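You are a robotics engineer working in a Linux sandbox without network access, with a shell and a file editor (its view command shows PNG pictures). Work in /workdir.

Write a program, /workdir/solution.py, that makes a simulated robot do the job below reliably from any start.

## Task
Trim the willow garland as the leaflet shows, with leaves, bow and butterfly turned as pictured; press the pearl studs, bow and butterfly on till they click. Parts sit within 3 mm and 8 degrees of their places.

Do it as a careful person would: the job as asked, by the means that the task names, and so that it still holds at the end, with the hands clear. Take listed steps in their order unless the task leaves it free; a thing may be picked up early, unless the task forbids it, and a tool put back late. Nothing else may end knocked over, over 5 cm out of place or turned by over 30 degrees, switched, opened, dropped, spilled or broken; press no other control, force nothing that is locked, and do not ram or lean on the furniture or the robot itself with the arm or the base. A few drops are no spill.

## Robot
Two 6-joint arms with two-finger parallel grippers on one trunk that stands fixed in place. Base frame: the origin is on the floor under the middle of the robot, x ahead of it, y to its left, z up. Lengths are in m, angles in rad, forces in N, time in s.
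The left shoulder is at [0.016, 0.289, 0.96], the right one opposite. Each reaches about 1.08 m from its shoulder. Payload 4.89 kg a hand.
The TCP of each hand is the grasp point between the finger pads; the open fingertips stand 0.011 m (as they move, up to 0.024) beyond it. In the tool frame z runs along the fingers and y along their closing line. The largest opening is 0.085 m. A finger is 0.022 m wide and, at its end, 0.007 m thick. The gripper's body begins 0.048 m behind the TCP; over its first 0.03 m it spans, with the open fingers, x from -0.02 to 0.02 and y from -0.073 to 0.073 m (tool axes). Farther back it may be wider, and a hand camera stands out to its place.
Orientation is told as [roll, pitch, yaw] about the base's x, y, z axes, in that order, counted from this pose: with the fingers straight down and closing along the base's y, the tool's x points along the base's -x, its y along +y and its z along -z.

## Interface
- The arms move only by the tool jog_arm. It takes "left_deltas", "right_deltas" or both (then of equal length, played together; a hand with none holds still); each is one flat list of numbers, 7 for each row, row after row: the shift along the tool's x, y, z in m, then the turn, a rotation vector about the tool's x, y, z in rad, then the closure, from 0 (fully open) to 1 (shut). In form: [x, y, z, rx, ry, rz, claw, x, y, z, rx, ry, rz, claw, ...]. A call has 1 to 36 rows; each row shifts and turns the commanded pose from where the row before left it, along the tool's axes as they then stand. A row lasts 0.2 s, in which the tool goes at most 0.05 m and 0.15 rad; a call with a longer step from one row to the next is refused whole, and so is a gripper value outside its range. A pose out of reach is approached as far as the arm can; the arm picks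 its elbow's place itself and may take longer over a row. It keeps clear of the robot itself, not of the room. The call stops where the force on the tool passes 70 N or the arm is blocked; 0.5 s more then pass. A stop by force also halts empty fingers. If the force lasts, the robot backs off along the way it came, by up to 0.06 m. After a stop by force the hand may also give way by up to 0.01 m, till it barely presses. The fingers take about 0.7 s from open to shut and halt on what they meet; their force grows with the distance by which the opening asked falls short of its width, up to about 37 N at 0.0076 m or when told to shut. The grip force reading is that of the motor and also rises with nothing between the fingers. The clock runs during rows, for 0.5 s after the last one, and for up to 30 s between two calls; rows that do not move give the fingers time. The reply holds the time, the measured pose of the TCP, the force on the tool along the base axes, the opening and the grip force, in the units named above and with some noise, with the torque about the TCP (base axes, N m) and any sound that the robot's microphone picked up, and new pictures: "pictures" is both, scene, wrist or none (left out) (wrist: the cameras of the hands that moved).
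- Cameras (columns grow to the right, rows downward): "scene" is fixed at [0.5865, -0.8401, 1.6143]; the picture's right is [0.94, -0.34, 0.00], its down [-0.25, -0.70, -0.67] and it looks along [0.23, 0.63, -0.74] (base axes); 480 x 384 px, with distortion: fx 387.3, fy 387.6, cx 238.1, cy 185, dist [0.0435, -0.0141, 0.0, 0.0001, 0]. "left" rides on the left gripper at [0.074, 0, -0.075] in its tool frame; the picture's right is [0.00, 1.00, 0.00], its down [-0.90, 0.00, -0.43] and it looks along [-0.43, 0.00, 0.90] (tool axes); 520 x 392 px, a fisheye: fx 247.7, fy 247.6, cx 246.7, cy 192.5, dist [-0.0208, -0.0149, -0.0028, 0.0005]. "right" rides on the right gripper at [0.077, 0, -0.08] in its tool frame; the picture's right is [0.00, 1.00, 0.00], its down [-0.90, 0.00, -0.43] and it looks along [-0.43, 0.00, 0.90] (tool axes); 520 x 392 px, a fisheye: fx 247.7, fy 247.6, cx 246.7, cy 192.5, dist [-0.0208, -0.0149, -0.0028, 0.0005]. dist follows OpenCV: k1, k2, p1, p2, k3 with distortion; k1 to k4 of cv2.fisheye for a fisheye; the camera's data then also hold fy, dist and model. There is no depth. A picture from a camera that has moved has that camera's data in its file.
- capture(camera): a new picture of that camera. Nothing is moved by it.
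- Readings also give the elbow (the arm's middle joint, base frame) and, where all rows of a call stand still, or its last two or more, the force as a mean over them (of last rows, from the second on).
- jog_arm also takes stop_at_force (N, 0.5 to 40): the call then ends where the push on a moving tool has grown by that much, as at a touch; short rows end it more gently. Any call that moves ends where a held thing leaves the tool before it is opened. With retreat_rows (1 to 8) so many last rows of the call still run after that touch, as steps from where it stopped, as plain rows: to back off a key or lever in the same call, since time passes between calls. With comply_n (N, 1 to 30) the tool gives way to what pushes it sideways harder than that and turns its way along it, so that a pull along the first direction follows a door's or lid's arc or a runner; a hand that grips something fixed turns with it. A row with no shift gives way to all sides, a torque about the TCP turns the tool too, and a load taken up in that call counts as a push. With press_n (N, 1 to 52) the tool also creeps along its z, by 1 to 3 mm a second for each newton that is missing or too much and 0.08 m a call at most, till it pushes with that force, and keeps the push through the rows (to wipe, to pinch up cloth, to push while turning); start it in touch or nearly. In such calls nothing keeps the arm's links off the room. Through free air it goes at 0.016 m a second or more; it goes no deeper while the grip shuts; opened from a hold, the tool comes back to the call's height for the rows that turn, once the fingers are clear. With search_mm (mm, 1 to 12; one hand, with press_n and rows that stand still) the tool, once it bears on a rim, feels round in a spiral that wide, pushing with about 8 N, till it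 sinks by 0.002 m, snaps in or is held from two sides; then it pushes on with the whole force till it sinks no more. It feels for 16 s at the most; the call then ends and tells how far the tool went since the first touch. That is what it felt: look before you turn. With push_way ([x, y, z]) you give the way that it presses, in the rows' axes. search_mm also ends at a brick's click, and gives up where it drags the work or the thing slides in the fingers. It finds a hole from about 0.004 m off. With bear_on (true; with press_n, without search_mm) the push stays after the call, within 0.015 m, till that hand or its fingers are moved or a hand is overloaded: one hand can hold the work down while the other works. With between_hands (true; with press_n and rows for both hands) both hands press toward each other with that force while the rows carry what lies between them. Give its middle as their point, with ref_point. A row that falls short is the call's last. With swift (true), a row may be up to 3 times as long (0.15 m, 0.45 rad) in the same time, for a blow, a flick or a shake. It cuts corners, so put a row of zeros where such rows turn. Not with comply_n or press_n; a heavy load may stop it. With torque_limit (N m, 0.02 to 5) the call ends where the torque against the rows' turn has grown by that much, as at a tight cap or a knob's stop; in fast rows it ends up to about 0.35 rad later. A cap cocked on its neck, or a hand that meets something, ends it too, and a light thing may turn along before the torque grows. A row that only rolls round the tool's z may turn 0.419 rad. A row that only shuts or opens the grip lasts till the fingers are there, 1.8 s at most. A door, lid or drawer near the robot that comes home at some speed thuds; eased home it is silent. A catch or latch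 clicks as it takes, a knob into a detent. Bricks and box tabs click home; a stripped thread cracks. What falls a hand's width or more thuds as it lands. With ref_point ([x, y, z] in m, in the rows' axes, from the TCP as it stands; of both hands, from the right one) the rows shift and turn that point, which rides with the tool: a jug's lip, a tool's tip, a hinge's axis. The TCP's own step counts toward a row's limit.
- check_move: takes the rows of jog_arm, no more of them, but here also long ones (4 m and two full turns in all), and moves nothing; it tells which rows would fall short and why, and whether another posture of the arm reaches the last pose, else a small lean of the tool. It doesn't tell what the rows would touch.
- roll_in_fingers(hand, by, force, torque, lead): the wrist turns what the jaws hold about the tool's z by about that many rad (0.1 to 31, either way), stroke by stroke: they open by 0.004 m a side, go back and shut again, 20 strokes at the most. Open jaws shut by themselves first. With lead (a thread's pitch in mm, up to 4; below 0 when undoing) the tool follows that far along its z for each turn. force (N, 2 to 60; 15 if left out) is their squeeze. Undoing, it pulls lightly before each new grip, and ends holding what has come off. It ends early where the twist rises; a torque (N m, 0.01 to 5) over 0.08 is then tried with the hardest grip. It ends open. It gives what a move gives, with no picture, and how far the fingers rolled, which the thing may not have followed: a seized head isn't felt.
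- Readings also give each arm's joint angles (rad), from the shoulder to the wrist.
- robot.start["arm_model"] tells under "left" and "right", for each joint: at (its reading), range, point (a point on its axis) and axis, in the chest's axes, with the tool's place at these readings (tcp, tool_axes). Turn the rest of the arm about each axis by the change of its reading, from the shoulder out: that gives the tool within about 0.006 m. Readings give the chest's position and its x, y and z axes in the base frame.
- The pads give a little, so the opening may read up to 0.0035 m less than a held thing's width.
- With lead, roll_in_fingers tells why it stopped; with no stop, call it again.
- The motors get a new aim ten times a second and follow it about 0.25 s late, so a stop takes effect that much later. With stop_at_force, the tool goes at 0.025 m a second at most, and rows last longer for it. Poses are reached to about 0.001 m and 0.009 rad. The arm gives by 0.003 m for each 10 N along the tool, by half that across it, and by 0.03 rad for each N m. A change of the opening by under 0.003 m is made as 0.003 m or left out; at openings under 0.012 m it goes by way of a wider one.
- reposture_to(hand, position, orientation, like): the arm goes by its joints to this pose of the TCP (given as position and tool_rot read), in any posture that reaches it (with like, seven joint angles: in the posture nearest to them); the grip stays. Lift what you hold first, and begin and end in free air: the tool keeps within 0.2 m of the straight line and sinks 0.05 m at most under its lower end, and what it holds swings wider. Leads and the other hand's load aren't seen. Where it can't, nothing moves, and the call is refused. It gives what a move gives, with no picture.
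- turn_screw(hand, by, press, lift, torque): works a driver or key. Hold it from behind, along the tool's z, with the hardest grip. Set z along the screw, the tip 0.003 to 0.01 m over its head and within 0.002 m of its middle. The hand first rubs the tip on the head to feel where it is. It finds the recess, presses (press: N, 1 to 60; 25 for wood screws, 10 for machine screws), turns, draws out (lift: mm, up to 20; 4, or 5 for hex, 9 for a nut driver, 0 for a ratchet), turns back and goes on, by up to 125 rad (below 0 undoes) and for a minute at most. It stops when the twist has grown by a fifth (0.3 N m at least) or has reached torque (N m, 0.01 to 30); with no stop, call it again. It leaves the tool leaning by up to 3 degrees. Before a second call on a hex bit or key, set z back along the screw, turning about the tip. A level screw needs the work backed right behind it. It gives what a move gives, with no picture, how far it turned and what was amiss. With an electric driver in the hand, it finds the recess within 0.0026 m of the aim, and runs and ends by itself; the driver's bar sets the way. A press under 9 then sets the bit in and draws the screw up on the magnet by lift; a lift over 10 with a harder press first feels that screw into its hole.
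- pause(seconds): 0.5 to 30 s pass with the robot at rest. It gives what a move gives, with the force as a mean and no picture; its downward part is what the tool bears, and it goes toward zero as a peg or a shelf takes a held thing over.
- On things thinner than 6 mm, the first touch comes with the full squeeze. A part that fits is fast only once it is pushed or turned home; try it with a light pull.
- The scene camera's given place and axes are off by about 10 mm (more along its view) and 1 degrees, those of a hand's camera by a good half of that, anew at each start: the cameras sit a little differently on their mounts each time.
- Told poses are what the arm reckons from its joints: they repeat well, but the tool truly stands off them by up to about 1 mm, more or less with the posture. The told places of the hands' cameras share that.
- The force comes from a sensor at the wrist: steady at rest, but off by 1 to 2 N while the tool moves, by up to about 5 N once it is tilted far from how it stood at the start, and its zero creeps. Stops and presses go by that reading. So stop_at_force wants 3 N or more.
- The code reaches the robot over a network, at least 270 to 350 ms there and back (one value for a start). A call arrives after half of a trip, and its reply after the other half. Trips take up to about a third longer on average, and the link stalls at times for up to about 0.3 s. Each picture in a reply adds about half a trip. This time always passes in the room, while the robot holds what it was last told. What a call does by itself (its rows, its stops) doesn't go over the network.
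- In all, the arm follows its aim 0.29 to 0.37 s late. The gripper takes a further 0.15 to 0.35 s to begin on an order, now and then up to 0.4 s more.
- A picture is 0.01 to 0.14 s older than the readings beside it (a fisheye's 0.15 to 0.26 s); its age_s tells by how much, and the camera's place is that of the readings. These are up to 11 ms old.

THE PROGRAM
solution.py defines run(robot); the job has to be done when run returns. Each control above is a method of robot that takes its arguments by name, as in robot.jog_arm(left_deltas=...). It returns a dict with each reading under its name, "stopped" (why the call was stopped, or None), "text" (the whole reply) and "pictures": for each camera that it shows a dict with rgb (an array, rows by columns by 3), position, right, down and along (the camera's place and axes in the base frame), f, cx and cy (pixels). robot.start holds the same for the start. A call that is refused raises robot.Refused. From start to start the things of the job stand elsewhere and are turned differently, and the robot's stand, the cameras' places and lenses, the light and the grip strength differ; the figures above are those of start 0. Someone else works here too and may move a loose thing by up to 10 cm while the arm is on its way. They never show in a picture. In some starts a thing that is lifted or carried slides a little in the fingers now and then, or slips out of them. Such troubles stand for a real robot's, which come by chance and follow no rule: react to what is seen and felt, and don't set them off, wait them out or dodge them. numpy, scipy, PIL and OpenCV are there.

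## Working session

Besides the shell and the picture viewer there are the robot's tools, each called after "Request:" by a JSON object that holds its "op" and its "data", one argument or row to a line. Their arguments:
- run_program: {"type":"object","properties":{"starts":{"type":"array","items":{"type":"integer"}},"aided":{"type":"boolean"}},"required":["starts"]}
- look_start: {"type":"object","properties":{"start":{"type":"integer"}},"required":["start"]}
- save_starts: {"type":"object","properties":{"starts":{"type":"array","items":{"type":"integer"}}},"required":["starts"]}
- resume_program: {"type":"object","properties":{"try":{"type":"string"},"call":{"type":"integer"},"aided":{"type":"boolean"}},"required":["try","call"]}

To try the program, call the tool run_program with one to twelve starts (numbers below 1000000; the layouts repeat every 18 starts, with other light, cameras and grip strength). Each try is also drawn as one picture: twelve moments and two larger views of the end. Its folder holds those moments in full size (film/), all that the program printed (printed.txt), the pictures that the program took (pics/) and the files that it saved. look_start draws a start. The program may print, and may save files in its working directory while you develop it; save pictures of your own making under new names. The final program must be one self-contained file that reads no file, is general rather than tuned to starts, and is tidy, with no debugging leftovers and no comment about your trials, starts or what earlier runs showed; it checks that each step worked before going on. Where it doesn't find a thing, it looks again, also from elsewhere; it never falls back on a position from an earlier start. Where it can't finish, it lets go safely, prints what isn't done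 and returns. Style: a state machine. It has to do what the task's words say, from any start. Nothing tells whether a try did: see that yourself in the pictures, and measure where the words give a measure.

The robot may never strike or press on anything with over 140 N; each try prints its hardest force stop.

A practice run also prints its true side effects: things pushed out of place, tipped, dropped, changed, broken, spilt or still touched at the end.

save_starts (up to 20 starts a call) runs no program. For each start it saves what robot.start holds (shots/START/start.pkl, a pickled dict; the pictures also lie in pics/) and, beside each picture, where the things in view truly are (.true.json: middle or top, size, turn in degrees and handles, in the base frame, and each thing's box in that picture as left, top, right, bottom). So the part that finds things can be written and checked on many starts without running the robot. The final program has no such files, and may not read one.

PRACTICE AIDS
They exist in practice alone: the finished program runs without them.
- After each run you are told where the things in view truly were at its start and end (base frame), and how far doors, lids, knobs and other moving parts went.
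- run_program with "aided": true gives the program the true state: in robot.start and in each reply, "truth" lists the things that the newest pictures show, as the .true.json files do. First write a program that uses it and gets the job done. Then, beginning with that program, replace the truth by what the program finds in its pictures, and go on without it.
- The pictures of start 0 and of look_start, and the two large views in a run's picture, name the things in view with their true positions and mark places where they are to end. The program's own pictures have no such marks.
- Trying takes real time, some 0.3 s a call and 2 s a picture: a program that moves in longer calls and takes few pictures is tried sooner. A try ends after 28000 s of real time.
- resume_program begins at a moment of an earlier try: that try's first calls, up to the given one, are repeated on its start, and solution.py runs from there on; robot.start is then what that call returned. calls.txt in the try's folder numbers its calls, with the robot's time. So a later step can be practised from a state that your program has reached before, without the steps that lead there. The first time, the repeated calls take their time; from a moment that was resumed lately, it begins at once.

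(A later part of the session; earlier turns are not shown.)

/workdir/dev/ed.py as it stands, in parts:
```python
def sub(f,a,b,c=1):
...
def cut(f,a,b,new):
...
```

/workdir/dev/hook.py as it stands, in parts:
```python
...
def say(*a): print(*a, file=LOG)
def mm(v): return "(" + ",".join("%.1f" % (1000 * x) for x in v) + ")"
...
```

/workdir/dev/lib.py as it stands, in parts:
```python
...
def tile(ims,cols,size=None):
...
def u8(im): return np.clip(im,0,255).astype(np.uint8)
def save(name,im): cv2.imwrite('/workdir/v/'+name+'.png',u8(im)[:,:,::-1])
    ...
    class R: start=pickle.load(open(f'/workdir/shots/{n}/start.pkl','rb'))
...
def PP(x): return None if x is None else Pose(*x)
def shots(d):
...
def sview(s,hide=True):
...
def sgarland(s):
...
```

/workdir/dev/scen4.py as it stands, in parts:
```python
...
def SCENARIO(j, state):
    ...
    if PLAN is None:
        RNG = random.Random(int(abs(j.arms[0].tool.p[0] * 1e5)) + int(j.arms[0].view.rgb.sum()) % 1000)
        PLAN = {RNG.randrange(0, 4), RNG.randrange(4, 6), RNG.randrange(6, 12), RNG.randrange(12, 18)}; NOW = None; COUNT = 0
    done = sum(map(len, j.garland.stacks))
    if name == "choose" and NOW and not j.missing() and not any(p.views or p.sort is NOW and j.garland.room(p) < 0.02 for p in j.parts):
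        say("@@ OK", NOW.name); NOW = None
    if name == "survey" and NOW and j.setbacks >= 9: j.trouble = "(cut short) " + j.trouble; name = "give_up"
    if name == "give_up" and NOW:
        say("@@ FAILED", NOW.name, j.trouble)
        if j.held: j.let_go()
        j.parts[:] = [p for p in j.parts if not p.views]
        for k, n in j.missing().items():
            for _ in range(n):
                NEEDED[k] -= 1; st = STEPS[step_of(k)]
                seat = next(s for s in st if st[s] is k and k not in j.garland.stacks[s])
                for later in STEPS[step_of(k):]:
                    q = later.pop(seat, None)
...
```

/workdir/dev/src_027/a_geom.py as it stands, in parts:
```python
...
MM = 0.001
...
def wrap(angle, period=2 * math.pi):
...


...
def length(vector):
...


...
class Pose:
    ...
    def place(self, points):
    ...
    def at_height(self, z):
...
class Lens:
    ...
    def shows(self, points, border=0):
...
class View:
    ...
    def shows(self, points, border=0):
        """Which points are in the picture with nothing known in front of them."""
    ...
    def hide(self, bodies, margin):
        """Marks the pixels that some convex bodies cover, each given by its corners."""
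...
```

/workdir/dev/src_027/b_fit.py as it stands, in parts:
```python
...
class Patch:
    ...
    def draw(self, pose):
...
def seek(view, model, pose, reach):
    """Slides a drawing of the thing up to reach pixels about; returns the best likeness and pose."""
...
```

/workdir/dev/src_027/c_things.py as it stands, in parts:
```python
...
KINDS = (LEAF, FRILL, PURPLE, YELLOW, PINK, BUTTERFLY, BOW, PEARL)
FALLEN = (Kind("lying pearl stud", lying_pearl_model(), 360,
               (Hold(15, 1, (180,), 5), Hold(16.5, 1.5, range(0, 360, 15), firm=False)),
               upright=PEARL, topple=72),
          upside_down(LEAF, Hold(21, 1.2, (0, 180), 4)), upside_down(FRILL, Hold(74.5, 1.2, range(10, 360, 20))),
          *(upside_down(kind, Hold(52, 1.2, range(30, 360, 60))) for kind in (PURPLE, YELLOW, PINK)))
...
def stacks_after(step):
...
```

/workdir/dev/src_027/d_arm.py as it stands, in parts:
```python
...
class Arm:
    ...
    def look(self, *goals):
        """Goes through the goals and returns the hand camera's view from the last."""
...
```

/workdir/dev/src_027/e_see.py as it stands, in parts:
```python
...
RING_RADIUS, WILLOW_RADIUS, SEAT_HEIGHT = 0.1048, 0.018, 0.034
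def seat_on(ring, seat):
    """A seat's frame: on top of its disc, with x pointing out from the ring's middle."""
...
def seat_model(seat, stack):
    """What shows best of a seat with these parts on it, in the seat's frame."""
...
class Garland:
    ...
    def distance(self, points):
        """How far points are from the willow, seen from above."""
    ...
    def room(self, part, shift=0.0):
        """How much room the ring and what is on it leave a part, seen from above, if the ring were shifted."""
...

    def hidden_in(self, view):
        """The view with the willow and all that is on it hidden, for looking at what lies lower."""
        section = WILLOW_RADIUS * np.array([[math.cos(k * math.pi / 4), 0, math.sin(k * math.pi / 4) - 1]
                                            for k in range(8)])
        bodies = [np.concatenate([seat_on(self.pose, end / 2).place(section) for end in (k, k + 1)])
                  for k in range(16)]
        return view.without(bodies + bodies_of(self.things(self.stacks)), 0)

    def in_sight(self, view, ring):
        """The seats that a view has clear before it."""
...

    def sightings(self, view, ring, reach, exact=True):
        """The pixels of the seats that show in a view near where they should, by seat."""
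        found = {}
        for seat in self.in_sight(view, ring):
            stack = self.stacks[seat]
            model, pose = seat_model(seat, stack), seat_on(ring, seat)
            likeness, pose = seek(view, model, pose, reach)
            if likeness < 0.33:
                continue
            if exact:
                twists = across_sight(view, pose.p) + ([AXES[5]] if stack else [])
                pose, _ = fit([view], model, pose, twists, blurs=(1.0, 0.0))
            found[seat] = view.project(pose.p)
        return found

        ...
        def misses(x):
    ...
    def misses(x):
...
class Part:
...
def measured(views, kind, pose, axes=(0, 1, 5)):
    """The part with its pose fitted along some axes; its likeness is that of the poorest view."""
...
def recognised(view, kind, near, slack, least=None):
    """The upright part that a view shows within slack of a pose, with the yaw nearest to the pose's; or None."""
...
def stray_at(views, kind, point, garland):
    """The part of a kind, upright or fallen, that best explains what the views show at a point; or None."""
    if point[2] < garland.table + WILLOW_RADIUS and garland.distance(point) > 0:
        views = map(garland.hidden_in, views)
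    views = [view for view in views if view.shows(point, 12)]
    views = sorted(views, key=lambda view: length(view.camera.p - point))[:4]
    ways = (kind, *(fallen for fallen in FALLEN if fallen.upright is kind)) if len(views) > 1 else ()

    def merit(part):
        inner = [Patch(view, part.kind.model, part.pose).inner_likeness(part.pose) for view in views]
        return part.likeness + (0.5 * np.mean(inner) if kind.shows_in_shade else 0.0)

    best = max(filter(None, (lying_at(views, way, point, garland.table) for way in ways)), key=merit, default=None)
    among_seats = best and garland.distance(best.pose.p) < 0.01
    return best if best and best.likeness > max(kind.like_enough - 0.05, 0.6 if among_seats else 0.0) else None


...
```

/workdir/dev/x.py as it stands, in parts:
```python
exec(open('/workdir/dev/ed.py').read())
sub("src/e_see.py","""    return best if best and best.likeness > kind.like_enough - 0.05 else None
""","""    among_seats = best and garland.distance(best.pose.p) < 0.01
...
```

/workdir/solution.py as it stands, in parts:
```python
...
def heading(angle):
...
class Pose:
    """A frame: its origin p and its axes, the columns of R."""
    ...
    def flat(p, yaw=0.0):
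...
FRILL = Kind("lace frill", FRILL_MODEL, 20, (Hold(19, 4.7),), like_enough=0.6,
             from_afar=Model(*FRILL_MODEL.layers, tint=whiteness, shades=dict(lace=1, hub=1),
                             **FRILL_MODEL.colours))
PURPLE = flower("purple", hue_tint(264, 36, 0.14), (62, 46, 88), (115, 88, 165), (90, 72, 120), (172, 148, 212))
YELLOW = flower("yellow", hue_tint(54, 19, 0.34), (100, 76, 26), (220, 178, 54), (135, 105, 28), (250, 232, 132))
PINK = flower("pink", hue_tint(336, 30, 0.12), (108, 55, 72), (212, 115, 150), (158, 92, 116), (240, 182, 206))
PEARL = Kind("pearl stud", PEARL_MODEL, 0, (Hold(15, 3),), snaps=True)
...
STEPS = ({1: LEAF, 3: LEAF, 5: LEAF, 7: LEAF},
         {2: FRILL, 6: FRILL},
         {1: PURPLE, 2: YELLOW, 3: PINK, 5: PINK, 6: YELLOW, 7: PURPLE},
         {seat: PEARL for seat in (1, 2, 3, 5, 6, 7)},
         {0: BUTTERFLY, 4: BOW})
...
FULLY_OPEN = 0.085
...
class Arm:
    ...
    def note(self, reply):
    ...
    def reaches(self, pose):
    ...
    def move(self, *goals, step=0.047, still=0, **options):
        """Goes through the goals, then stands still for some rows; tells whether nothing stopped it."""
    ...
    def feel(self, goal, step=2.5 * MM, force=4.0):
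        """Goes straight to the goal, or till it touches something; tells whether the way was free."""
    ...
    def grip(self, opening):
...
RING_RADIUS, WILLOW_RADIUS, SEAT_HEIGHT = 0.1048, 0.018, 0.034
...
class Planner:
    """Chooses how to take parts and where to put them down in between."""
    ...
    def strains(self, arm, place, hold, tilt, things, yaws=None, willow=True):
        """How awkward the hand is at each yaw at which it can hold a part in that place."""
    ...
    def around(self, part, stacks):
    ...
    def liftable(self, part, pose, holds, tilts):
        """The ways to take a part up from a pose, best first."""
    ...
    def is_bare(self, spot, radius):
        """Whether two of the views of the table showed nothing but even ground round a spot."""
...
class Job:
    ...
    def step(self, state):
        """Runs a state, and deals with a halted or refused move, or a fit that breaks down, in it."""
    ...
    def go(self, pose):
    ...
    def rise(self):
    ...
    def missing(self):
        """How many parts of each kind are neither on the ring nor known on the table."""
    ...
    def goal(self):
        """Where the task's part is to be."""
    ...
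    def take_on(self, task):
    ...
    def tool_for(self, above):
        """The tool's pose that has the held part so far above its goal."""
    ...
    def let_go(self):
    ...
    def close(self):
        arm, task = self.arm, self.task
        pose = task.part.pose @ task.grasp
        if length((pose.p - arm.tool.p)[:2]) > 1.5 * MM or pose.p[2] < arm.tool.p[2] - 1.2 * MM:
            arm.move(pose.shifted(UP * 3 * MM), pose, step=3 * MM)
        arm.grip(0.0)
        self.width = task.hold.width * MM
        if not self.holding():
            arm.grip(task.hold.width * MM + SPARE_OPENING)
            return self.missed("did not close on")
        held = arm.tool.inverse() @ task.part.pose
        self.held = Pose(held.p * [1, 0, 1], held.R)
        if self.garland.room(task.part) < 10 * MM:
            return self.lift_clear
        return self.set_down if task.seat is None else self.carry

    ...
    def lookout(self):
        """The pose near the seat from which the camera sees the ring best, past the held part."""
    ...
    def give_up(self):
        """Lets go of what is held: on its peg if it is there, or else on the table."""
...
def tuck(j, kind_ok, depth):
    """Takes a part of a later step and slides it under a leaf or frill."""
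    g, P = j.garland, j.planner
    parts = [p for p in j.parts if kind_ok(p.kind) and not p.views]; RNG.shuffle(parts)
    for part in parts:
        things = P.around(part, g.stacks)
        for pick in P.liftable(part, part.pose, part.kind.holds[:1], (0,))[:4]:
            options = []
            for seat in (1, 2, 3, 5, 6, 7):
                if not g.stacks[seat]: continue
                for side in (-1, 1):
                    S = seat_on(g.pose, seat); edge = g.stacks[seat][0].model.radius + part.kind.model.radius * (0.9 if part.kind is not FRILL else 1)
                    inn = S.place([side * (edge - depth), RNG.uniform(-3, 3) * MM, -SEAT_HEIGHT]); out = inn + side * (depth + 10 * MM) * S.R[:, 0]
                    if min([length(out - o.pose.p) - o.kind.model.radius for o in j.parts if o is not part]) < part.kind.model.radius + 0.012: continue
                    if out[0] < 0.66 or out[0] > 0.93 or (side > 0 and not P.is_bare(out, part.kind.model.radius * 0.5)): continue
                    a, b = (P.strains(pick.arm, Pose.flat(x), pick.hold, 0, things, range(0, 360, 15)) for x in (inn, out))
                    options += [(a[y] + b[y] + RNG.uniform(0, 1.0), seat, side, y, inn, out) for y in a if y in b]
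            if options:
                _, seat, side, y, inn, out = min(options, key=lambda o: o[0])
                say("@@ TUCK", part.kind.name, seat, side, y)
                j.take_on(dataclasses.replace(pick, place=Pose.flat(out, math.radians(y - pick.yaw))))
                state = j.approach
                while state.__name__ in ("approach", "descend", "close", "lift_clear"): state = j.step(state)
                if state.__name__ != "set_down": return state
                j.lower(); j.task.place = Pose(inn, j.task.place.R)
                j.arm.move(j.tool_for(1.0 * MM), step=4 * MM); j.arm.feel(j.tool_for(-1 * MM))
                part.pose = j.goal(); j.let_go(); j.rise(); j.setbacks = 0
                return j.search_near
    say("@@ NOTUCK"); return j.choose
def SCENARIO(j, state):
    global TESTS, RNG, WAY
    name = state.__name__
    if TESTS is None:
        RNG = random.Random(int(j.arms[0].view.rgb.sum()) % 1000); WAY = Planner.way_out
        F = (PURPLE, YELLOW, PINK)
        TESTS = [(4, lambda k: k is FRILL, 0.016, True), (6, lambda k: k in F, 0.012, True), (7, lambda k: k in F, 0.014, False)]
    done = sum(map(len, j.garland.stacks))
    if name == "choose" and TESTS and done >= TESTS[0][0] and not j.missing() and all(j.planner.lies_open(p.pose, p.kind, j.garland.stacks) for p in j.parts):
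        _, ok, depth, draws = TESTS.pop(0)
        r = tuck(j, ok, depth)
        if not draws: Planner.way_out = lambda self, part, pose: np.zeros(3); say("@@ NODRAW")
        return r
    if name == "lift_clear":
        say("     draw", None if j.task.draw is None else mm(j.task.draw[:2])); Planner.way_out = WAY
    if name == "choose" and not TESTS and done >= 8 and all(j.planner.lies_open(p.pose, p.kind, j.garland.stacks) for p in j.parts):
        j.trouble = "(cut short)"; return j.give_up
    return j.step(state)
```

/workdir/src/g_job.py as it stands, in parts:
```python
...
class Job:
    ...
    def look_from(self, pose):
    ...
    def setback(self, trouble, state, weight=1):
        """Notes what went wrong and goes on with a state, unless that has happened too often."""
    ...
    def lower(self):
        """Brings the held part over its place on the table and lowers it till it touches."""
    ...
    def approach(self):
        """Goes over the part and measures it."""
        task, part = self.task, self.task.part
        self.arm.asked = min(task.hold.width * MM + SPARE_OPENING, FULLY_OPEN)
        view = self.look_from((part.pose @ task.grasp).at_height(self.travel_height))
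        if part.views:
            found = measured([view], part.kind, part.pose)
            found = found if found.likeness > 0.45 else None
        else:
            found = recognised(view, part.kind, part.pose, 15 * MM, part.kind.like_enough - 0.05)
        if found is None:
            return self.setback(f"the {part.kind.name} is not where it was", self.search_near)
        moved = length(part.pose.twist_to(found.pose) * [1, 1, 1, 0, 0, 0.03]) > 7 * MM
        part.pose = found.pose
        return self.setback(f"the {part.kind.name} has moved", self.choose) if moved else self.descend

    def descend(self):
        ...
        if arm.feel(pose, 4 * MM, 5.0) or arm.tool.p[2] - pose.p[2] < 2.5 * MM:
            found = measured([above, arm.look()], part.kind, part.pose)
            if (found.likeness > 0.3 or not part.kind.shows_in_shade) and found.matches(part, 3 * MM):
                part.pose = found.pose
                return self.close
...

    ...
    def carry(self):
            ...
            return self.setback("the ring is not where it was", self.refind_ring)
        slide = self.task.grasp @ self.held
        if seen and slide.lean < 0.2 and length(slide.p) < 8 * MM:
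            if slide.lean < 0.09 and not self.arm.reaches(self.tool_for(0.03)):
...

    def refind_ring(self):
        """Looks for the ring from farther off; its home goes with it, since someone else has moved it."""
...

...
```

```bash
cd /workdir; ls runs/*/shots.pkl | wc -l; ls runs/*/shots.pkl | tail -30 | cut -d/ -f2 | tr '\n' ' '; grep -n "class Patch" -A95 src/b_fit.py
cat > /tmp/t3.py <<'E'
exec(open('/workdir/dev/lib.py').read())
ims=[]
for run,ids in (('030_start2030',(99,78,79,53,54)),('030_start2033',(47,48,74,75,91,92)),('030_start2036',(51,52,104,105)),('030_start2027',(77,78,111,112))):
    S=shots(run)
    for i in ids:
        s=S[i]; v=sview(s); g=sgarland(s); t=s['task']; kind=(KINDS+FALLEN)[t['kind']]; pose=PP(t['pose'])
        a=measured([v],kind,pose); h=g.hidden_in(v); b=measured([h],kind,pose)
        print(run,i,s['state'],kind.name,'plain %.2f'%a.likeness,(a.pose.p-pose.p)[:2]*1000,'hidden %.2f'%b.likeness,(b.pose.p-pose.p)[:2]*1000,'%.1f'%math.degrees(wrap(b.pose.yaw-pose.yaw)),'shown %.2f'%h.shows(pose.place(kind.model.footprint)).mean())
        if i in (99,48,52,112): ims.append(u8(v.rgb*(1-0.5*h.hidden[...,None])))
save('a',tile(ims,2))
E
python /tmp/t3.py
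```

```text
110
023_start2001 023_start2002 023_start2003 023_start2004 023_start2005 023_start2006 023_start2009 023_start2010 023_start2011 023_start71 024_start2004 024_start2006 024_start2008 024_start2010 024_start2011 024_start71 025_start20 025_start2013 025_start47 025_start71 026_start2002 026_start2004 026_start2006 026_start2010 026_start47 026_start71 030_start2027 030_start2030 030_start2033 030_start2036 156:class Patch:
157-    """The pixels round a thing in one view, compared with a drawing of its model."""
158-
159-    def __init__(self, view, model, pose, blur=0.0, margin=7):
160-        self.view, self.model = view, model
161-        corners = view.project(pose.place(model.hull))
162-        size = np.array([view.lens.width, view.lens.height])
163-        margin += 3 * blur
164-        u0, v0 = np.clip(corners.min(axis=0) - margin, 0, size - 8).astype(int)
165-        u1, v1 = np.clip(corners.max(axis=0) + margin, [u0 + 8, v0 + 8], size).astype(int)
166-        self.window = (slice(v0, v1), slice(u0, u1))
167-        self.rays = view.lens.rays[self.window]
168-        self.seen = (~view.hidden[self.window]).astype(np.float32)
169-        self.rgb = blurred(view.rgb[self.window], blur) if blur else view.rgb[self.window]
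170-        self.softness = math.hypot(0.65, blur)
171-        self.reach = 3.0 + 2.0 * blur
172-        self.trust = self.seen
173-
174-    def draw(self, pose):
175-        shares = self.model.cover(pose.inverse() @ self.view.camera, self.rays, float(self.view.lens.focal[0]))
176-        return np.array([blurred(share, self.softness) for share in shares])
177-
178-    def paint(self, shares):
179-        """Each face's colour at each pixel, taken from where the face shows nearby."""
180-        colours = []
181-        for share in shares:
182-            weight = share ** 6 * self.trust
183-            sums = np.dstack([self.rgb * weight[..., None], weight])
184-            sums = (blurred(sums, self.reach) + 0.01 * cv2.blur(sums, (31, 31))
185-                    + 0.002 * sums.mean(axis=(0, 1)))
186-            colours.append(sums[..., :3] / (sums[..., 3:] + 1e-12))
187-        colours = np.array(colours)
188-        for _ in range(2):
189-            miss = self.rgb - np.einsum("kvu,kvuc->vuc", shares, colours)
190-            for share, colour in zip(shares, colours):
191-                weight = share * self.trust
192-                sums = blurred(np.dstack([miss * weight[..., None], weight]), 1.5 * self.reach)
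193-                colour += sums[..., :3] / (sums[..., 3:] + 0.01)
194-        return colours
195-
196-    def equations(self, pose, twists):
197-        """The normal equations for a step along the twists."""
198-        shares = self.draw(pose)
199-        colours = self.paint(shares)
200-        miss = self.rgb - np.einsum("kvu,kvuc->vuc", shares, colours)
201-        slopes = np.array([np.einsum("kvu,kvuc->vuc", self.draw(pose.moved(twist)) - shares, colours)
202-                           for twist in twists]).reshape(len(twists), -1)
203-        edges = (shares.max(axis=0) < 0.95) * self.seen
204-        size = np.square(miss).sum(axis=2)
205-        noise = max(float(np.median(size[edges > 0])) if edges.any() else 0.0, 12.0)
206-        self.trust = self.seen / (1 + size / (8 * noise))
207-        weighted = slopes * np.repeat(self.trust.ravel(), 3) / noise
208-        return weighted @ slopes.T, weighted @ miss.ravel()
209-
210-    def sketch(self, pose):
211-        """The model's shades, and the pixels on it and just round it by which it is told."""
212-        shares = self.draw(pose)
213-        near = cv2.dilate(1 - shares[0], cv2.getStructuringElement(cv2.MORPH_ELLIPSE, (13, 13))) > 0.5
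214-        telling = np.tensordot(shares, self.model.telling, (0, 0)) > 0.8
215-        return np.tensordot(shares, self.model.shades, (0, 0)), near & telling
216-
217-    def likeness(self, pose):
218-        """The correlation of the picture's tint with the model's shades."""
219-        drawn, near = self.sketch(pose)
220-        near &= self.seen > 0
221-        if near.sum() < 30:
222-            return 0.0
223-        return correlation(drawn[near], self.view.tinted(self.model.tint)[self.window][near])
224-
225-    def inner_likeness(self, pose):
226-        """The correlation of the picture's lightness with the model's, within its outline."""
227-        shares = self.draw(pose)
228-        inside = (shares[0] < 0.02) & (self.seen > 0)
229-        if inside.sum() < 30:
230-            return 0.0
231-        drawn = np.tensordot(shares, np.array(list(self.model.colours.values()), np.float32), (0, 0))
232-        return correlation(drawn[inside].sum(axis=1), self.rgb[inside].sum(axis=1))
233-
234-    def outline_share(self, pose):
235-        """The share of the model's outline along which the picture has an edge."""
236-        normal = np.array(np.gradient(self.draw(pose)[0])) * self.seen
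237-        size = np.hypot(*normal)
238-        slope = np.array(np.gradient(np.log(self.rgb + 25), axis=(0, 1)))
239-        across = np.linalg.norm(np.einsum("dvu,dvuc->vuc", normal, slope), axis=2)
240-        return float((size * np.tanh(across / (0.15 * size + 1e-6))).sum() / (size.sum() + 1e-6))
241-
242-
243-SHIFT, TURN = 0.1 * MM, 0.004
244-AXES = np.diag([SHIFT] * 3 + [TURN] * 3)
245-
246-
247-def fit(views, model, pose, twists, slack=None, blurs=(2.0, 0.0)):
248-    """Moves pose along the twists till the model matches the views.
249-
250-    slack tells for each twist, in multiples of it, how far the start pose may be off.
251-    Returns the pose and the last patches.
030_start2030 99 approach purple flower plain 0.40 [ 0.419 -0.012] hidden 0.95 [ 0.112 -0.396] 0.3 shown 0.41
030_start2030 78 approach pink flower plain 0.94 [-0.518 -0.038] hidden 0.94 [-0.518 -0.038] -0.2 shown 1.00
030_start2030 79 descend pink flower plain 0.95 [-0.415 -0.064] hidden 0.95 [-0.415 -0.064] -0.1 shown 1.00
030_start2030 53 approach lace frill plain 0.88 [-0.635  0.123] hidden 0.88 [-0.635  0.123] -0.2 shown 1.00
030_start2030 54 descend lace frill plain 0.85 [-0.045 -0.06 ] hidden 0.85 [-0.045 -0.06 ] -0.0 shown 0.71
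030_start2033 47 approach lace frill plain 0.78 [-0.255 -0.476] hidden 0.89 [-0.258 -0.473] -0.0 shown 0.85
030_start2033 48 descend lace frill plain 0.59 [ 0.407 -0.069] hidden 0.84 [ 0.407 -0.071] 0.0 shown 0.43
030_start2033 74 approach yellow flower plain 0.95 [-0.03   0.128] hidden 0.95 [-0.03   0.129] 0.2 shown 1.00
030_start2033 75 descend yellow flower plain 0.85 [0.088 0.073] hidden 0.85 [0.088 0.073] -0.3 shown 1.00
030_start2033 91 approach purple flower plain 0.93 [ 0.07  -0.893] hidden 0.94 [ 0.068 -0.894] -0.1 shown 1.00
030_start2033 92 descend purple flower plain 0.93 [0.099 0.213] hidden 0.93 [0.099 0.213] -0.1 shown 1.00
030_start2036 51 approach lace frill plain 0.78 [ 0.234 -0.288] hidden 0.87 [ 0.233 -0.285] -0.0 shown 0.88
030_start2036 52 descend lace frill plain 0.59 [ 0.005 -0.28 ] hidden 0.81 [ 0.018 -0.274] 0.0 shown 0.45
030_start2036 104 approach pink flower plain 0.94 [-0.395 -0.027] hidden 0.94 [-0.395 -0.026] -0.0 shown 1.00
030_start2036 105 descend pink flower plain 0.92 [ 0.376 -0.123] hidden 0.92 [ 0.376 -0.123] -0.0 shown 1.00
030_start2027 77 approach yellow flower plain 0.97 [ 0.222 -0.056] hidden 0.97 [ 0.219 -0.058] -0.1 shown 1.00
030_start2027 78 descend yellow flower plain 0.87 [-0.274  0.221] hidden 0.87 [-0.274  0.221] -0.0 shown 1.00
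030_start2027 111 approach pink flower plain 0.85 [-0.095  0.208] hidden 0.89 [-0.095  0.221] -0.1 shown 0.98
030_start2027 112 descend pink flower plain 0.88 [-0.203  0.187] hidden 0.88 [-0.204  0.187] -0.0 shown 1.00
```

```bash
cd /workdir; cat > /tmp/t4.py <<'E'
exec(open('/workdir/dev/lib.py').read())
runs=[f.split('/')[1] for f in sorted(glob.glob('runs/*/shots.pkl'))][-40:]
import random; random.seed(1)
out=[]; t0=time.time(); insight=[0,0]
for run in runs[::-2]:
    try: S=shots(run)
    except Exception as e: continue
    for i,s in enumerate(S[:-1]):
        if s['state']!='carry' or s['pic'] is None or s['task']['seat'] is None or s['held'] is None: continue
        v=sview(s); g=sgarland(S[i+1]); g.stacks=sgarland(s).stacks; kind=(KINDS+FALLEN)[s['task']['kind']]
        v.hide([(s['tool']@s['held']).place(kind.model.hull)],4)
        seen=g.in_sight(v,g.pose); seat=s['task']['seat']
        if g.stacks[seat]: insight[seat in seen]+=1
        for k in seen:
            st=g.stacks[k]; full=stacks_after(2)[k]
            L=lambda stack: seek(v,seat_model(k,stack),seat_on(g.pose,k),3)[0]
            if st and not st[-1].snaps and (k==seat or random.random()<0.2): out.append((0,run,i,k,st[-1].name,L(st),L(st[:-1])))
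            if len(st)<len(full) and (k==seat or random.random()<0.2): out.append((1,run,i,k,full[len(st)].name,L(full[:len(st)+1]),L(st)))
    if time.time()-t0>150: break
print(insight,len(out))
for gone in (0,1):
    for name in ('leaf','frill','flower'):
        A=np.array([o[5:] for o in out if o[0]==gone and name in o[4]])
        print('gone' if gone else 'there',name,len(A),'with',np.percentile(A[:,0],[0,2,50,98,100]),'without',np.percentile(A[:,1],[0,2,50,98,100]),'diff',np.percentile(A[:,1]-A[:,0],[0,2,50,98,100]))
print([o for o in out if not o[0] and o[6]>o[5]-0.05][:10])
E
python /tmp/t4.py
```

```text
[16, 117] 344
there leaf 58 with [0.065 0.073 0.476 0.577 0.631] without [-0.127 -0.09   0.282  0.434  0.479] diff [-0.637 -0.568 -0.17   0.161  0.242]
there frill 35 with [0.406 0.521 0.889 0.935 0.937] without [-0.085 -0.083  0.007  0.087  0.094] diff [-1.004 -0.989 -0.889 -0.49  -0.385]
there flower 98 with [-0.034  0.411  0.738  0.943  0.949] without [-0.034  0.027  0.167  0.637  0.662] diff [-0.902 -0.896 -0.554  0.103  0.115]
gone leaf 33 with [-0.006 -0.004  0.114  0.147  0.151] without [-0.04   0.284  0.902  0.94   0.944] diff [-0.089  0.22   0.791  0.82   0.84 ]
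gone frill 23 with [-0.222 -0.203 -0.092  0.197  0.215] without [0.377 0.409 0.856 0.926 0.933] diff [0.162 0.214 0.971 1.062 1.067]
gone flower 97 with [-0.138 -0.067  0.063  0.221  0.244] without [0.065 0.092 0.516 0.924 0.937] diff [-0.179  0.147  0.515  0.844  0.855]
[(0, '026_start71', 103, 2, 'yellow flower', 0.6274721026420593, 0.5965158343315125), (0, '026_start2010', 80, 1, 'purple flower', -0.03386871889233589, -0.033509694039821625), (0, '026_start2010', 80, 6, 'yellow flower', 0.20984576642513275, 0.3023207187652588), (0, '026_start2010', 82, 6, 'yellow flower', 0.6110392808914185, 0.6042203903198242), (0, '026_start2004', 72, 7, 'leaf pair', 0.06993789225816727, 0.14610785245895386), (0, '026_start2004', 74, 6, 'yellow flower', 0.5942708849906921, 0.6620643138885498), (0, '026_start2004', 84, 5, 'leaf pair', 0.46876904368400574, 0.4787989556789398), (0, '026_start2004', 92, 6, 'yellow flower', 0.5412548780441284, 0.6437079906463623), (0, '026_start2004', 104, 2, 'yellow flower', 0.6179788708686829, 0.5829539895057678), (0, '025_start71', 109, 6, 'yellow flower', 0.47022345662117004, 0.5855984091758728)]
```

View /workdir/v/a.png

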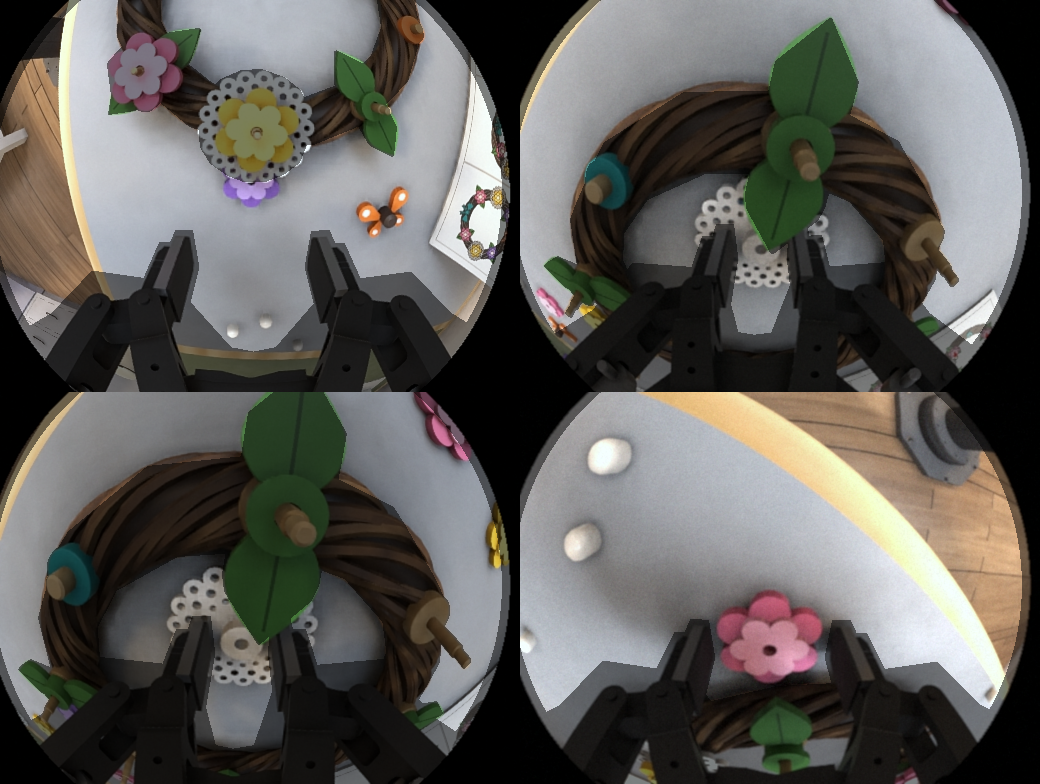

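```bash
cd /workdir; cat > /tmp/e.py <<'E'
exec(open('/workdir/dev/ed.py').read())
S='src/e_see.py'; G='src/g_job.py'
sub(S,'''    def hidden_in(self, view):
        """The view with the willow and all that is on it hidden, for looking at what lies lower."""
''','''    def hidden_in(self, view, point):
        """The view for looking at a point: if that lies low beside the willow, with it and all on it hidden."""
        if point[2] > self.table + WILLOW_RADIUS or self.distance(point) < 0:
            return view
''')
sub(S,'''    if point[2] < garland.table + WILLOW_RADIUS and garland.distance(point) > 0:
        views = map(garland.hidden_in, views)
    views = [view for view in views if view.shows(point, 12)]
''','''    views = [view for view in (garland.hidden_in(view, point) for view in views) if view.shows(point, 12)]
''')
sub(S,'''    def sightings(self, view, ring, reach, exact=True):''','''    def has_lost_top(self, view, seat):
        """Whether a view shows that the part last put on a seat is no longer there."""
        stack, pose = self.stacks[seat], seat_on(self.pose, seat)
        if not stack or seat not in self.in_sight(view, self.pose):
            return False
        there, gone = (seek(view, seat_model(seat, parts), pose, 3)[0] for parts in (stack, stack[:-1]))
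        return gone > there + 0.4

    def sightings(self, view, ring, reach, exact=True):''')
cut(G,'''        view = self.look_from((part.pose @ task.grasp).at_height(self.travel_height))
        if part.views:''','''        moved = length(''','''        view = self.look_from((part.pose @ task.grasp).at_height(self.travel_height))
        view = self.garland.hidden_in(view, part.pose.p)
        least = 0.45 if part.views else part.kind.like_enough - 0.05
        found = None if part.views else recognised(view, part.kind, part.pose, 15 * MM, least)
        if found is None and (part.views or self.garland.room(part) < 0.05):
            found = measured([view], part.kind, part.pose)
        if found is None or found.likeness < least:
            self.planner.misses.append(part.pose @ task.grasp)
            return self.setback(f"the {part.kind.name} is not where it was", self.search_near)
''')
sub(G,'''            found = measured([above, arm.look()], part.kind, part.pose)
''','''            views = [self.garland.hidden_in(view, part.pose.p) for view in (above, arm.look())]
            found = measured(views, part.kind, part.pose)
''')
sub(G,'''        slide = self.task.grasp @ self.held
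''','''        if self.garland.has_lost_top(view, self.task.seat):
            return self.write_off
        slide = self.task.grasp @ self.held
''')
sub(G,'''    def refind_ring(self):''','''    def write_off(self):
        """The part under the held one's place has come off its peg, and has to be found and put on first."""
        stack = self.garland.stacks[self.task.seat]
        self.garland.stacks[self.task.seat], self.surveys = stack[:-1], 0
        return self.setback(f"the {stack[-1].name} has come off its peg", self.put_back)

    def refind_ring(self):''')
E
python /tmp/e.py; awk 'length>118{print FILENAME": "FNR": "length}' src/*.py; grep -n "hidden_in" src/*.py; grep -n "def without" -B12 -A10 src/a_geom.py
cat > /tmp/t5.py <<'E'
exec(open('/workdir/dev/lib.py').read())
# does masking the ring change any ordinary approach / descend result?
runs=[f.split('/')[1] for f in sorted(glob.glob('runs/02[3-6]*/shots.pkl'))]
t0=time.time(); n=0
for run in runs[::-1]:
    S=shots(run)
    for i,s in enumerate(S):
        if s['state'] not in('approach','descend') or s['pic'] is None: continue
        g=sgarland(s); t=s['task']; kind=(KINDS+FALLEN)[t['kind']]; pose=PP(t['pose'])
        if g.room(Part(kind,pose))>0.06: continue
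        v=sview(s); h=g.hidden_in(v,pose.p); sh=[x.shows(pose.place(kind.model.hull)).mean() for x in (v,h)]
        n+=1
        if sh[1]<sh[0]:
            a=measured([v],kind,pose); b=measured([h],kind,pose)
            print(run,i,s['state'],kind.name,'room %.0f'%(1000*g.room(Part(kind,pose))),'%.2f -> %.2f'%(a.likeness,b.likeness),'%.1fmm'%(1000*length(a.pose.p-b.pose.p)),'shown %.2f %.2f'%tuple(sh))
    if time.time()-t0>60: break
print(n)
E
python /tmp/t5.py
```

```text
src/e_see.py:95:    def hidden_in(self, view, point):
src/e_see.py:450:    views = [view for view in (garland.hidden_in(view, point) for view in views) if view.shows(point, 12)]
src/g_job.py:296:        view = self.garland.hidden_in(view, part.pose.p)
src/g_job.py:315:            views = [self.garland.hidden_in(view, part.pose.p) for view in (above, arm.look())]
170-        """Which points are in the picture with nothing known in front of them."""
171-        local = self.camera.local(points)
172-        u, v = np.moveaxis(np.round(self.lens.project(local)).astype(int), -1, 0)
173-        return self.lens.shows(local, border) & ~self.hidden[v % self.lens.height, u % self.lens.width]
174-
175-    def hide(self, bodies, margin):
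176-        """Marks the pixels that some convex bodies cover, each given by its corners."""
177-        mask = np.zeros(self.hidden.shape, np.uint8)
178-        for corners in bodies:
179-            cv2.fillConvexPoly(mask, cv2.convexHull(np.round(self.project(corners)).astype(np.int32)), 1)
180-        self.hidden = self.hidden | (cv2.dilate(mask, np.ones((2 * margin + 1,) * 2, np.uint8)) > 0)
181-
182:    def without(self, bodies, margin):
183-        """A copy with some bodies hidden."""
184-        view = copy.copy(self)
185-        view.hide(bodies, margin)
186-        return view
187-
188-    def tinted(self, tint):
189-        if tint not in self.tints:
190-            self.tints[tint] = tint(self.rgb)
191-        return self.tints[tint]
192-
026_start47 110 descend butterfly room 8 0.94 -> 0.94 0.0mm shown 0.89 0.88
026_start2002 76 approach pink flower room -11 0.70 -> 0.92 0.0mm shown 1.00 0.85
026_start2002 77 descend pink flower room -11 0.32 -> 0.93 0.1mm shown 1.00 0.53
025_start2013 74 approach yellow flower room 2 0.81 -> 0.96 0.0mm shown 1.00 0.92
025_start2013 75 descend yellow flower room 1 0.39 -> 0.90 0.1mm shown 1.00 0.75
94
```

```bash
cd /workdir; sed -n 247,300p src/b_fit.py; cat > /tmp/t6.py <<'E'
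exec(open('/workdir/dev/lib.py').read())
S=shots('030_start2030'); s=S[99]; v=sview(s); g=sgarland(s); t=s['task']; pose=PP(t['pose'])
v.hidden[:]=True
for k in (PEARL,PURPLE,FALLEN[0]):
    p=measured([v],k,pose); print(p.likeness,p.pose.p-pose.p, recognised(v,k,pose,0.015,0.5))
E
python /tmp/t6.py
cat > dev/scen10.py <<'E'


import random
PLAN = None
def tuck(j, kind_ok, depth, seats, sides):
    g, P = j.garland, j.planner
    parts = [p for p in j.parts if kind_ok(p.kind) and not p.views]; RNG.shuffle(parts)
    for part in parts:
        things = P.around(part, g.stacks)
        for pick in P.liftable(part, part.pose, part.kind.holds[:1], (0,))[:4]:
            options = []
            for seat in seats:
                if not g.stacks[seat]: continue
                for side in sides:
                    S = seat_on(g.pose, seat); edge = g.stacks[seat][0].model.radius + part.kind.model.radius * (0.9 if part.kind is not FRILL else 1)
                    inn = S.place([side * (edge - depth), RNG.uniform(-3, 3) * MM, -SEAT_HEIGHT]); out = inn + side * (depth + 10 * MM) * S.R[:, 0]
                    if min([length(out - o.pose.p) - o.kind.model.radius for o in j.parts if o is not part]) < part.kind.model.radius + 0.012: continue
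                    if out[0] < 0.66 or out[0] > 0.93 or (side > 0 and not P.is_bare(out, part.kind.model.radius * 0.5)): continue
                    a, b = (P.strains(pick.arm, Pose.flat(x), pick.hold, 0, things, range(0, 360, 15)) for x in (inn, out))
                    options += [(a[y] + b[y] + RNG.uniform(0, 1.0), seat, side, y, inn, out) for y in a if y in b]
            if options:
                _, seat, side, y, inn, out = min(options, key=lambda o: o[0])
                say("@@ TUCK", part.kind.name, seat, side, y)
                j.take_on(dataclasses.replace(pick, place=Pose.flat(out, math.radians(y - pick.yaw))))
                state = j.approach
                while state.__name__ in ("approach", "descend", "close", "lift_clear"): state = j.step(state)
                if state.__name__ != "set_down": return state
                j.lower(); j.task.place = Pose(inn, j.task.place.R)
                j.arm.move(j.tool_for(1.0 * MM), step=4 * MM); j.arm.feel(j.tool_for(-1 * MM))
                part.pose = j.goal(); j.let_go(); j.rise(); j.setbacks = 0
                return j.search_near
    say("@@ NOTUCK"); return j.choose
def SCENARIO(j, state):
    global PLAN, RNG, NOW, TUCK, WAY
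    name = state.__name__
    if PLAN is None:
        RNG = random.Random(int(abs(j.arms[0].tool.p[0] * 1e5)) + int(j.arms[0].view.rgb.sum()) % 1000); WAY = Planner.way_out
        PLAN = {RNG.randrange(2, 6), RNG.randrange(7, 9), RNG.randrange(9, 12), RNG.randrange(12, 14)}; NOW = None; TUCK = 1
    done = sum(map(len, j.garland.stacks))
    if name == "choose" and NOW and not j.missing() and not any(p.views or p.sort is NOW and j.garland.room(p) < 0.02 for p in j.parts):
        say("@@ OK", NOW.name); NOW = None
    if name == "choose" and TUCK and done == 6 and not NOW:
        TUCK = 0; r = j.choose
        if j.garland.pose.p[1] < -0.04:
            side = RNG.choice((-1, 1)); say("@@ NODRAW")
            r = tuck(j, lambda k: k in (PURPLE, YELLOW, PINK), 0.015, (1, 3, 5, 7), (side,)); Planner.way_out = lambda self, part, pose: np.zeros(3)
            PLAN.discard(7); PLAN.discard(8)
        return r
    if name == "lift_clear":
        say("     draw", None if j.task.draw is None else mm(j.task.draw[:2])); Planner.way_out = WAY
    if name == "choose" and not NOW and done >= 14: j.trouble = "(cut short)"; STEPS[3].clear(); STEPS[4].clear(); return j.inspect
    if name == "survey" and NOW and j.setbacks >= 9: j.trouble = "(cut short) " + j.trouble; name = "give_up"
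    if name == "give_up" and NOW:
        say("@@ FAILED", NOW.name, j.trouble); return j.give_up()
    if name == "carry" and done in PLAN and not NOW:
        PLAN.discard(done); arm = j.arm; NOW = j.task.part.kind
        L = j.lookout(); g = j.garland
        for _ in range(50):
            r = RING_RADIUS + RNG.choice((-1, 1)) * (0.005 + RNG.uniform(0, 0.7) * NOW.model.radius + RNG.uniform(0, 0.02))
            P = Pose(np.r_[(g.pose.p + r * heading(RNG.uniform(0, 6.283)))[:2], L.p[2]], L.R)
            if arm.reaches(P) and P.p[0] > g.pose.p[0] - 0.09: break
        try: j.go(P)
        except Halted: return j.lost
        say("@@ TEST", NOW.name, "r%.0f" % (1000 * r))
        rows = [[0.0] * 6] * 4; claw = [1.0] + [1 - (arm.opening + 0.012) / FULLY_OPEN] * 3
        arm.note(arm.robot.jog_arm(**{arm.name + "_deltas": [float(x) for r, c in zip(rows, claw) for x in (*r, c)]})); arm.aim = arm.tool
        arm.grip(arm.opening + 0.012); arm.grip(0.0)
        return j.lost
    return j.step(state)
E
cat src/*.py dev/hook.py dev/scen10.py > solution.py; python -c "import solution"; rm -rf __pycache__
```

```text
def fit(views, model, pose, twists, slack=None, blurs=(2.0, 0.0)):
    """Moves pose along the twists till the model matches the views.

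    slack tells for each twist, in multiples of it, how far the start pose may be off.
    Returns the pose and the last patches.
    """
    twists = np.array(twists)
    stiffness = np.diag(1 / np.square(np.full(len(twists), 100.0) if slack is None else np.array(slack, float)))
    gone = np.zeros(len(twists))
    for blur in blurs:
        patches = [Patch(view, model, pose.moved(gone @ twists), blur) for view in views]
        for _ in range(10):
            terms = [patch.equations(pose.moved(gone @ twists), twists) for patch in patches]
            normal = 0.05 * sum(term[0] for term in terms) + stiffness
            step = np.linalg.solve(normal, 0.05 * sum(term[1] for term in terms) - stiffness @ gone)
            step *= min(1.3, (8 + 8 * blur) / max(np.abs(step).max(), 1e-9))
            gone += step
            if np.abs(step).max() < 0.15 + 0.4 * blur:
                break
    return pose.moved(gone @ twists), patches


def across_sight(view, point):
    """Two twists that shift a point across the camera's line of sight."""
    sight = unit(point - view.camera.p)
    first = unit(np.cross(sight, view.camera.R[:, 1]))
    return [np.r_[SHIFT * way, 0, 0, 0] for way in (first, np.cross(sight, first))]


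def seek(view, model, pose, reach):
    """Slides a drawing of the thing up to reach pixels about; returns the best likeness and pose."""
    patch = Patch(view, model, pose)
    drawn, near = patch.sketch(pose)
    if near.sum() < 30:
        return 0.0, pose
    rows, columns = patch.window
    padded = cv2.copyMakeBorder(view.tinted(model.tint), *[reach] * 4, cv2.BORDER_REPLICATE)
    field = padded[rows.start:rows.stop + 2 * reach, columns.start:columns.stop + 2 * reach]
    field, drawn, mask = np.atleast_3d(field), np.atleast_3d(drawn), np.atleast_3d(near).astype(np.float32)
    drawn = (drawn - drawn[near].mean(axis=0)) * mask
    product, spread = 0.0, 0.001 * mask.sum()
    for channel in range(drawn.shape[2]):
        seen = field[..., channel] - field[..., channel].mean()
        product += cv2.matchTemplate(seen, drawn[..., channel], cv2.TM_CCORR)
        spread += (cv2.matchTemplate(seen * seen, mask, cv2.TM_CCORR)
                   - cv2.matchTemplate(seen, mask, cv2.TM_CCORR) ** 2 / mask.sum())
    _, likeness, _, best = cv2.minMaxLoc(product / (np.sqrt(np.abs(spread)) * length(drawn) + 1e-6))
    return likeness, Pose(view.meet(view.project(pose.p) + best - reach, pose.p[2]), pose.R)
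0.0 [0. 0. 0.] None
0.0 [0. 0. 0.] None
0.0 [0. 0. 0.] None
```

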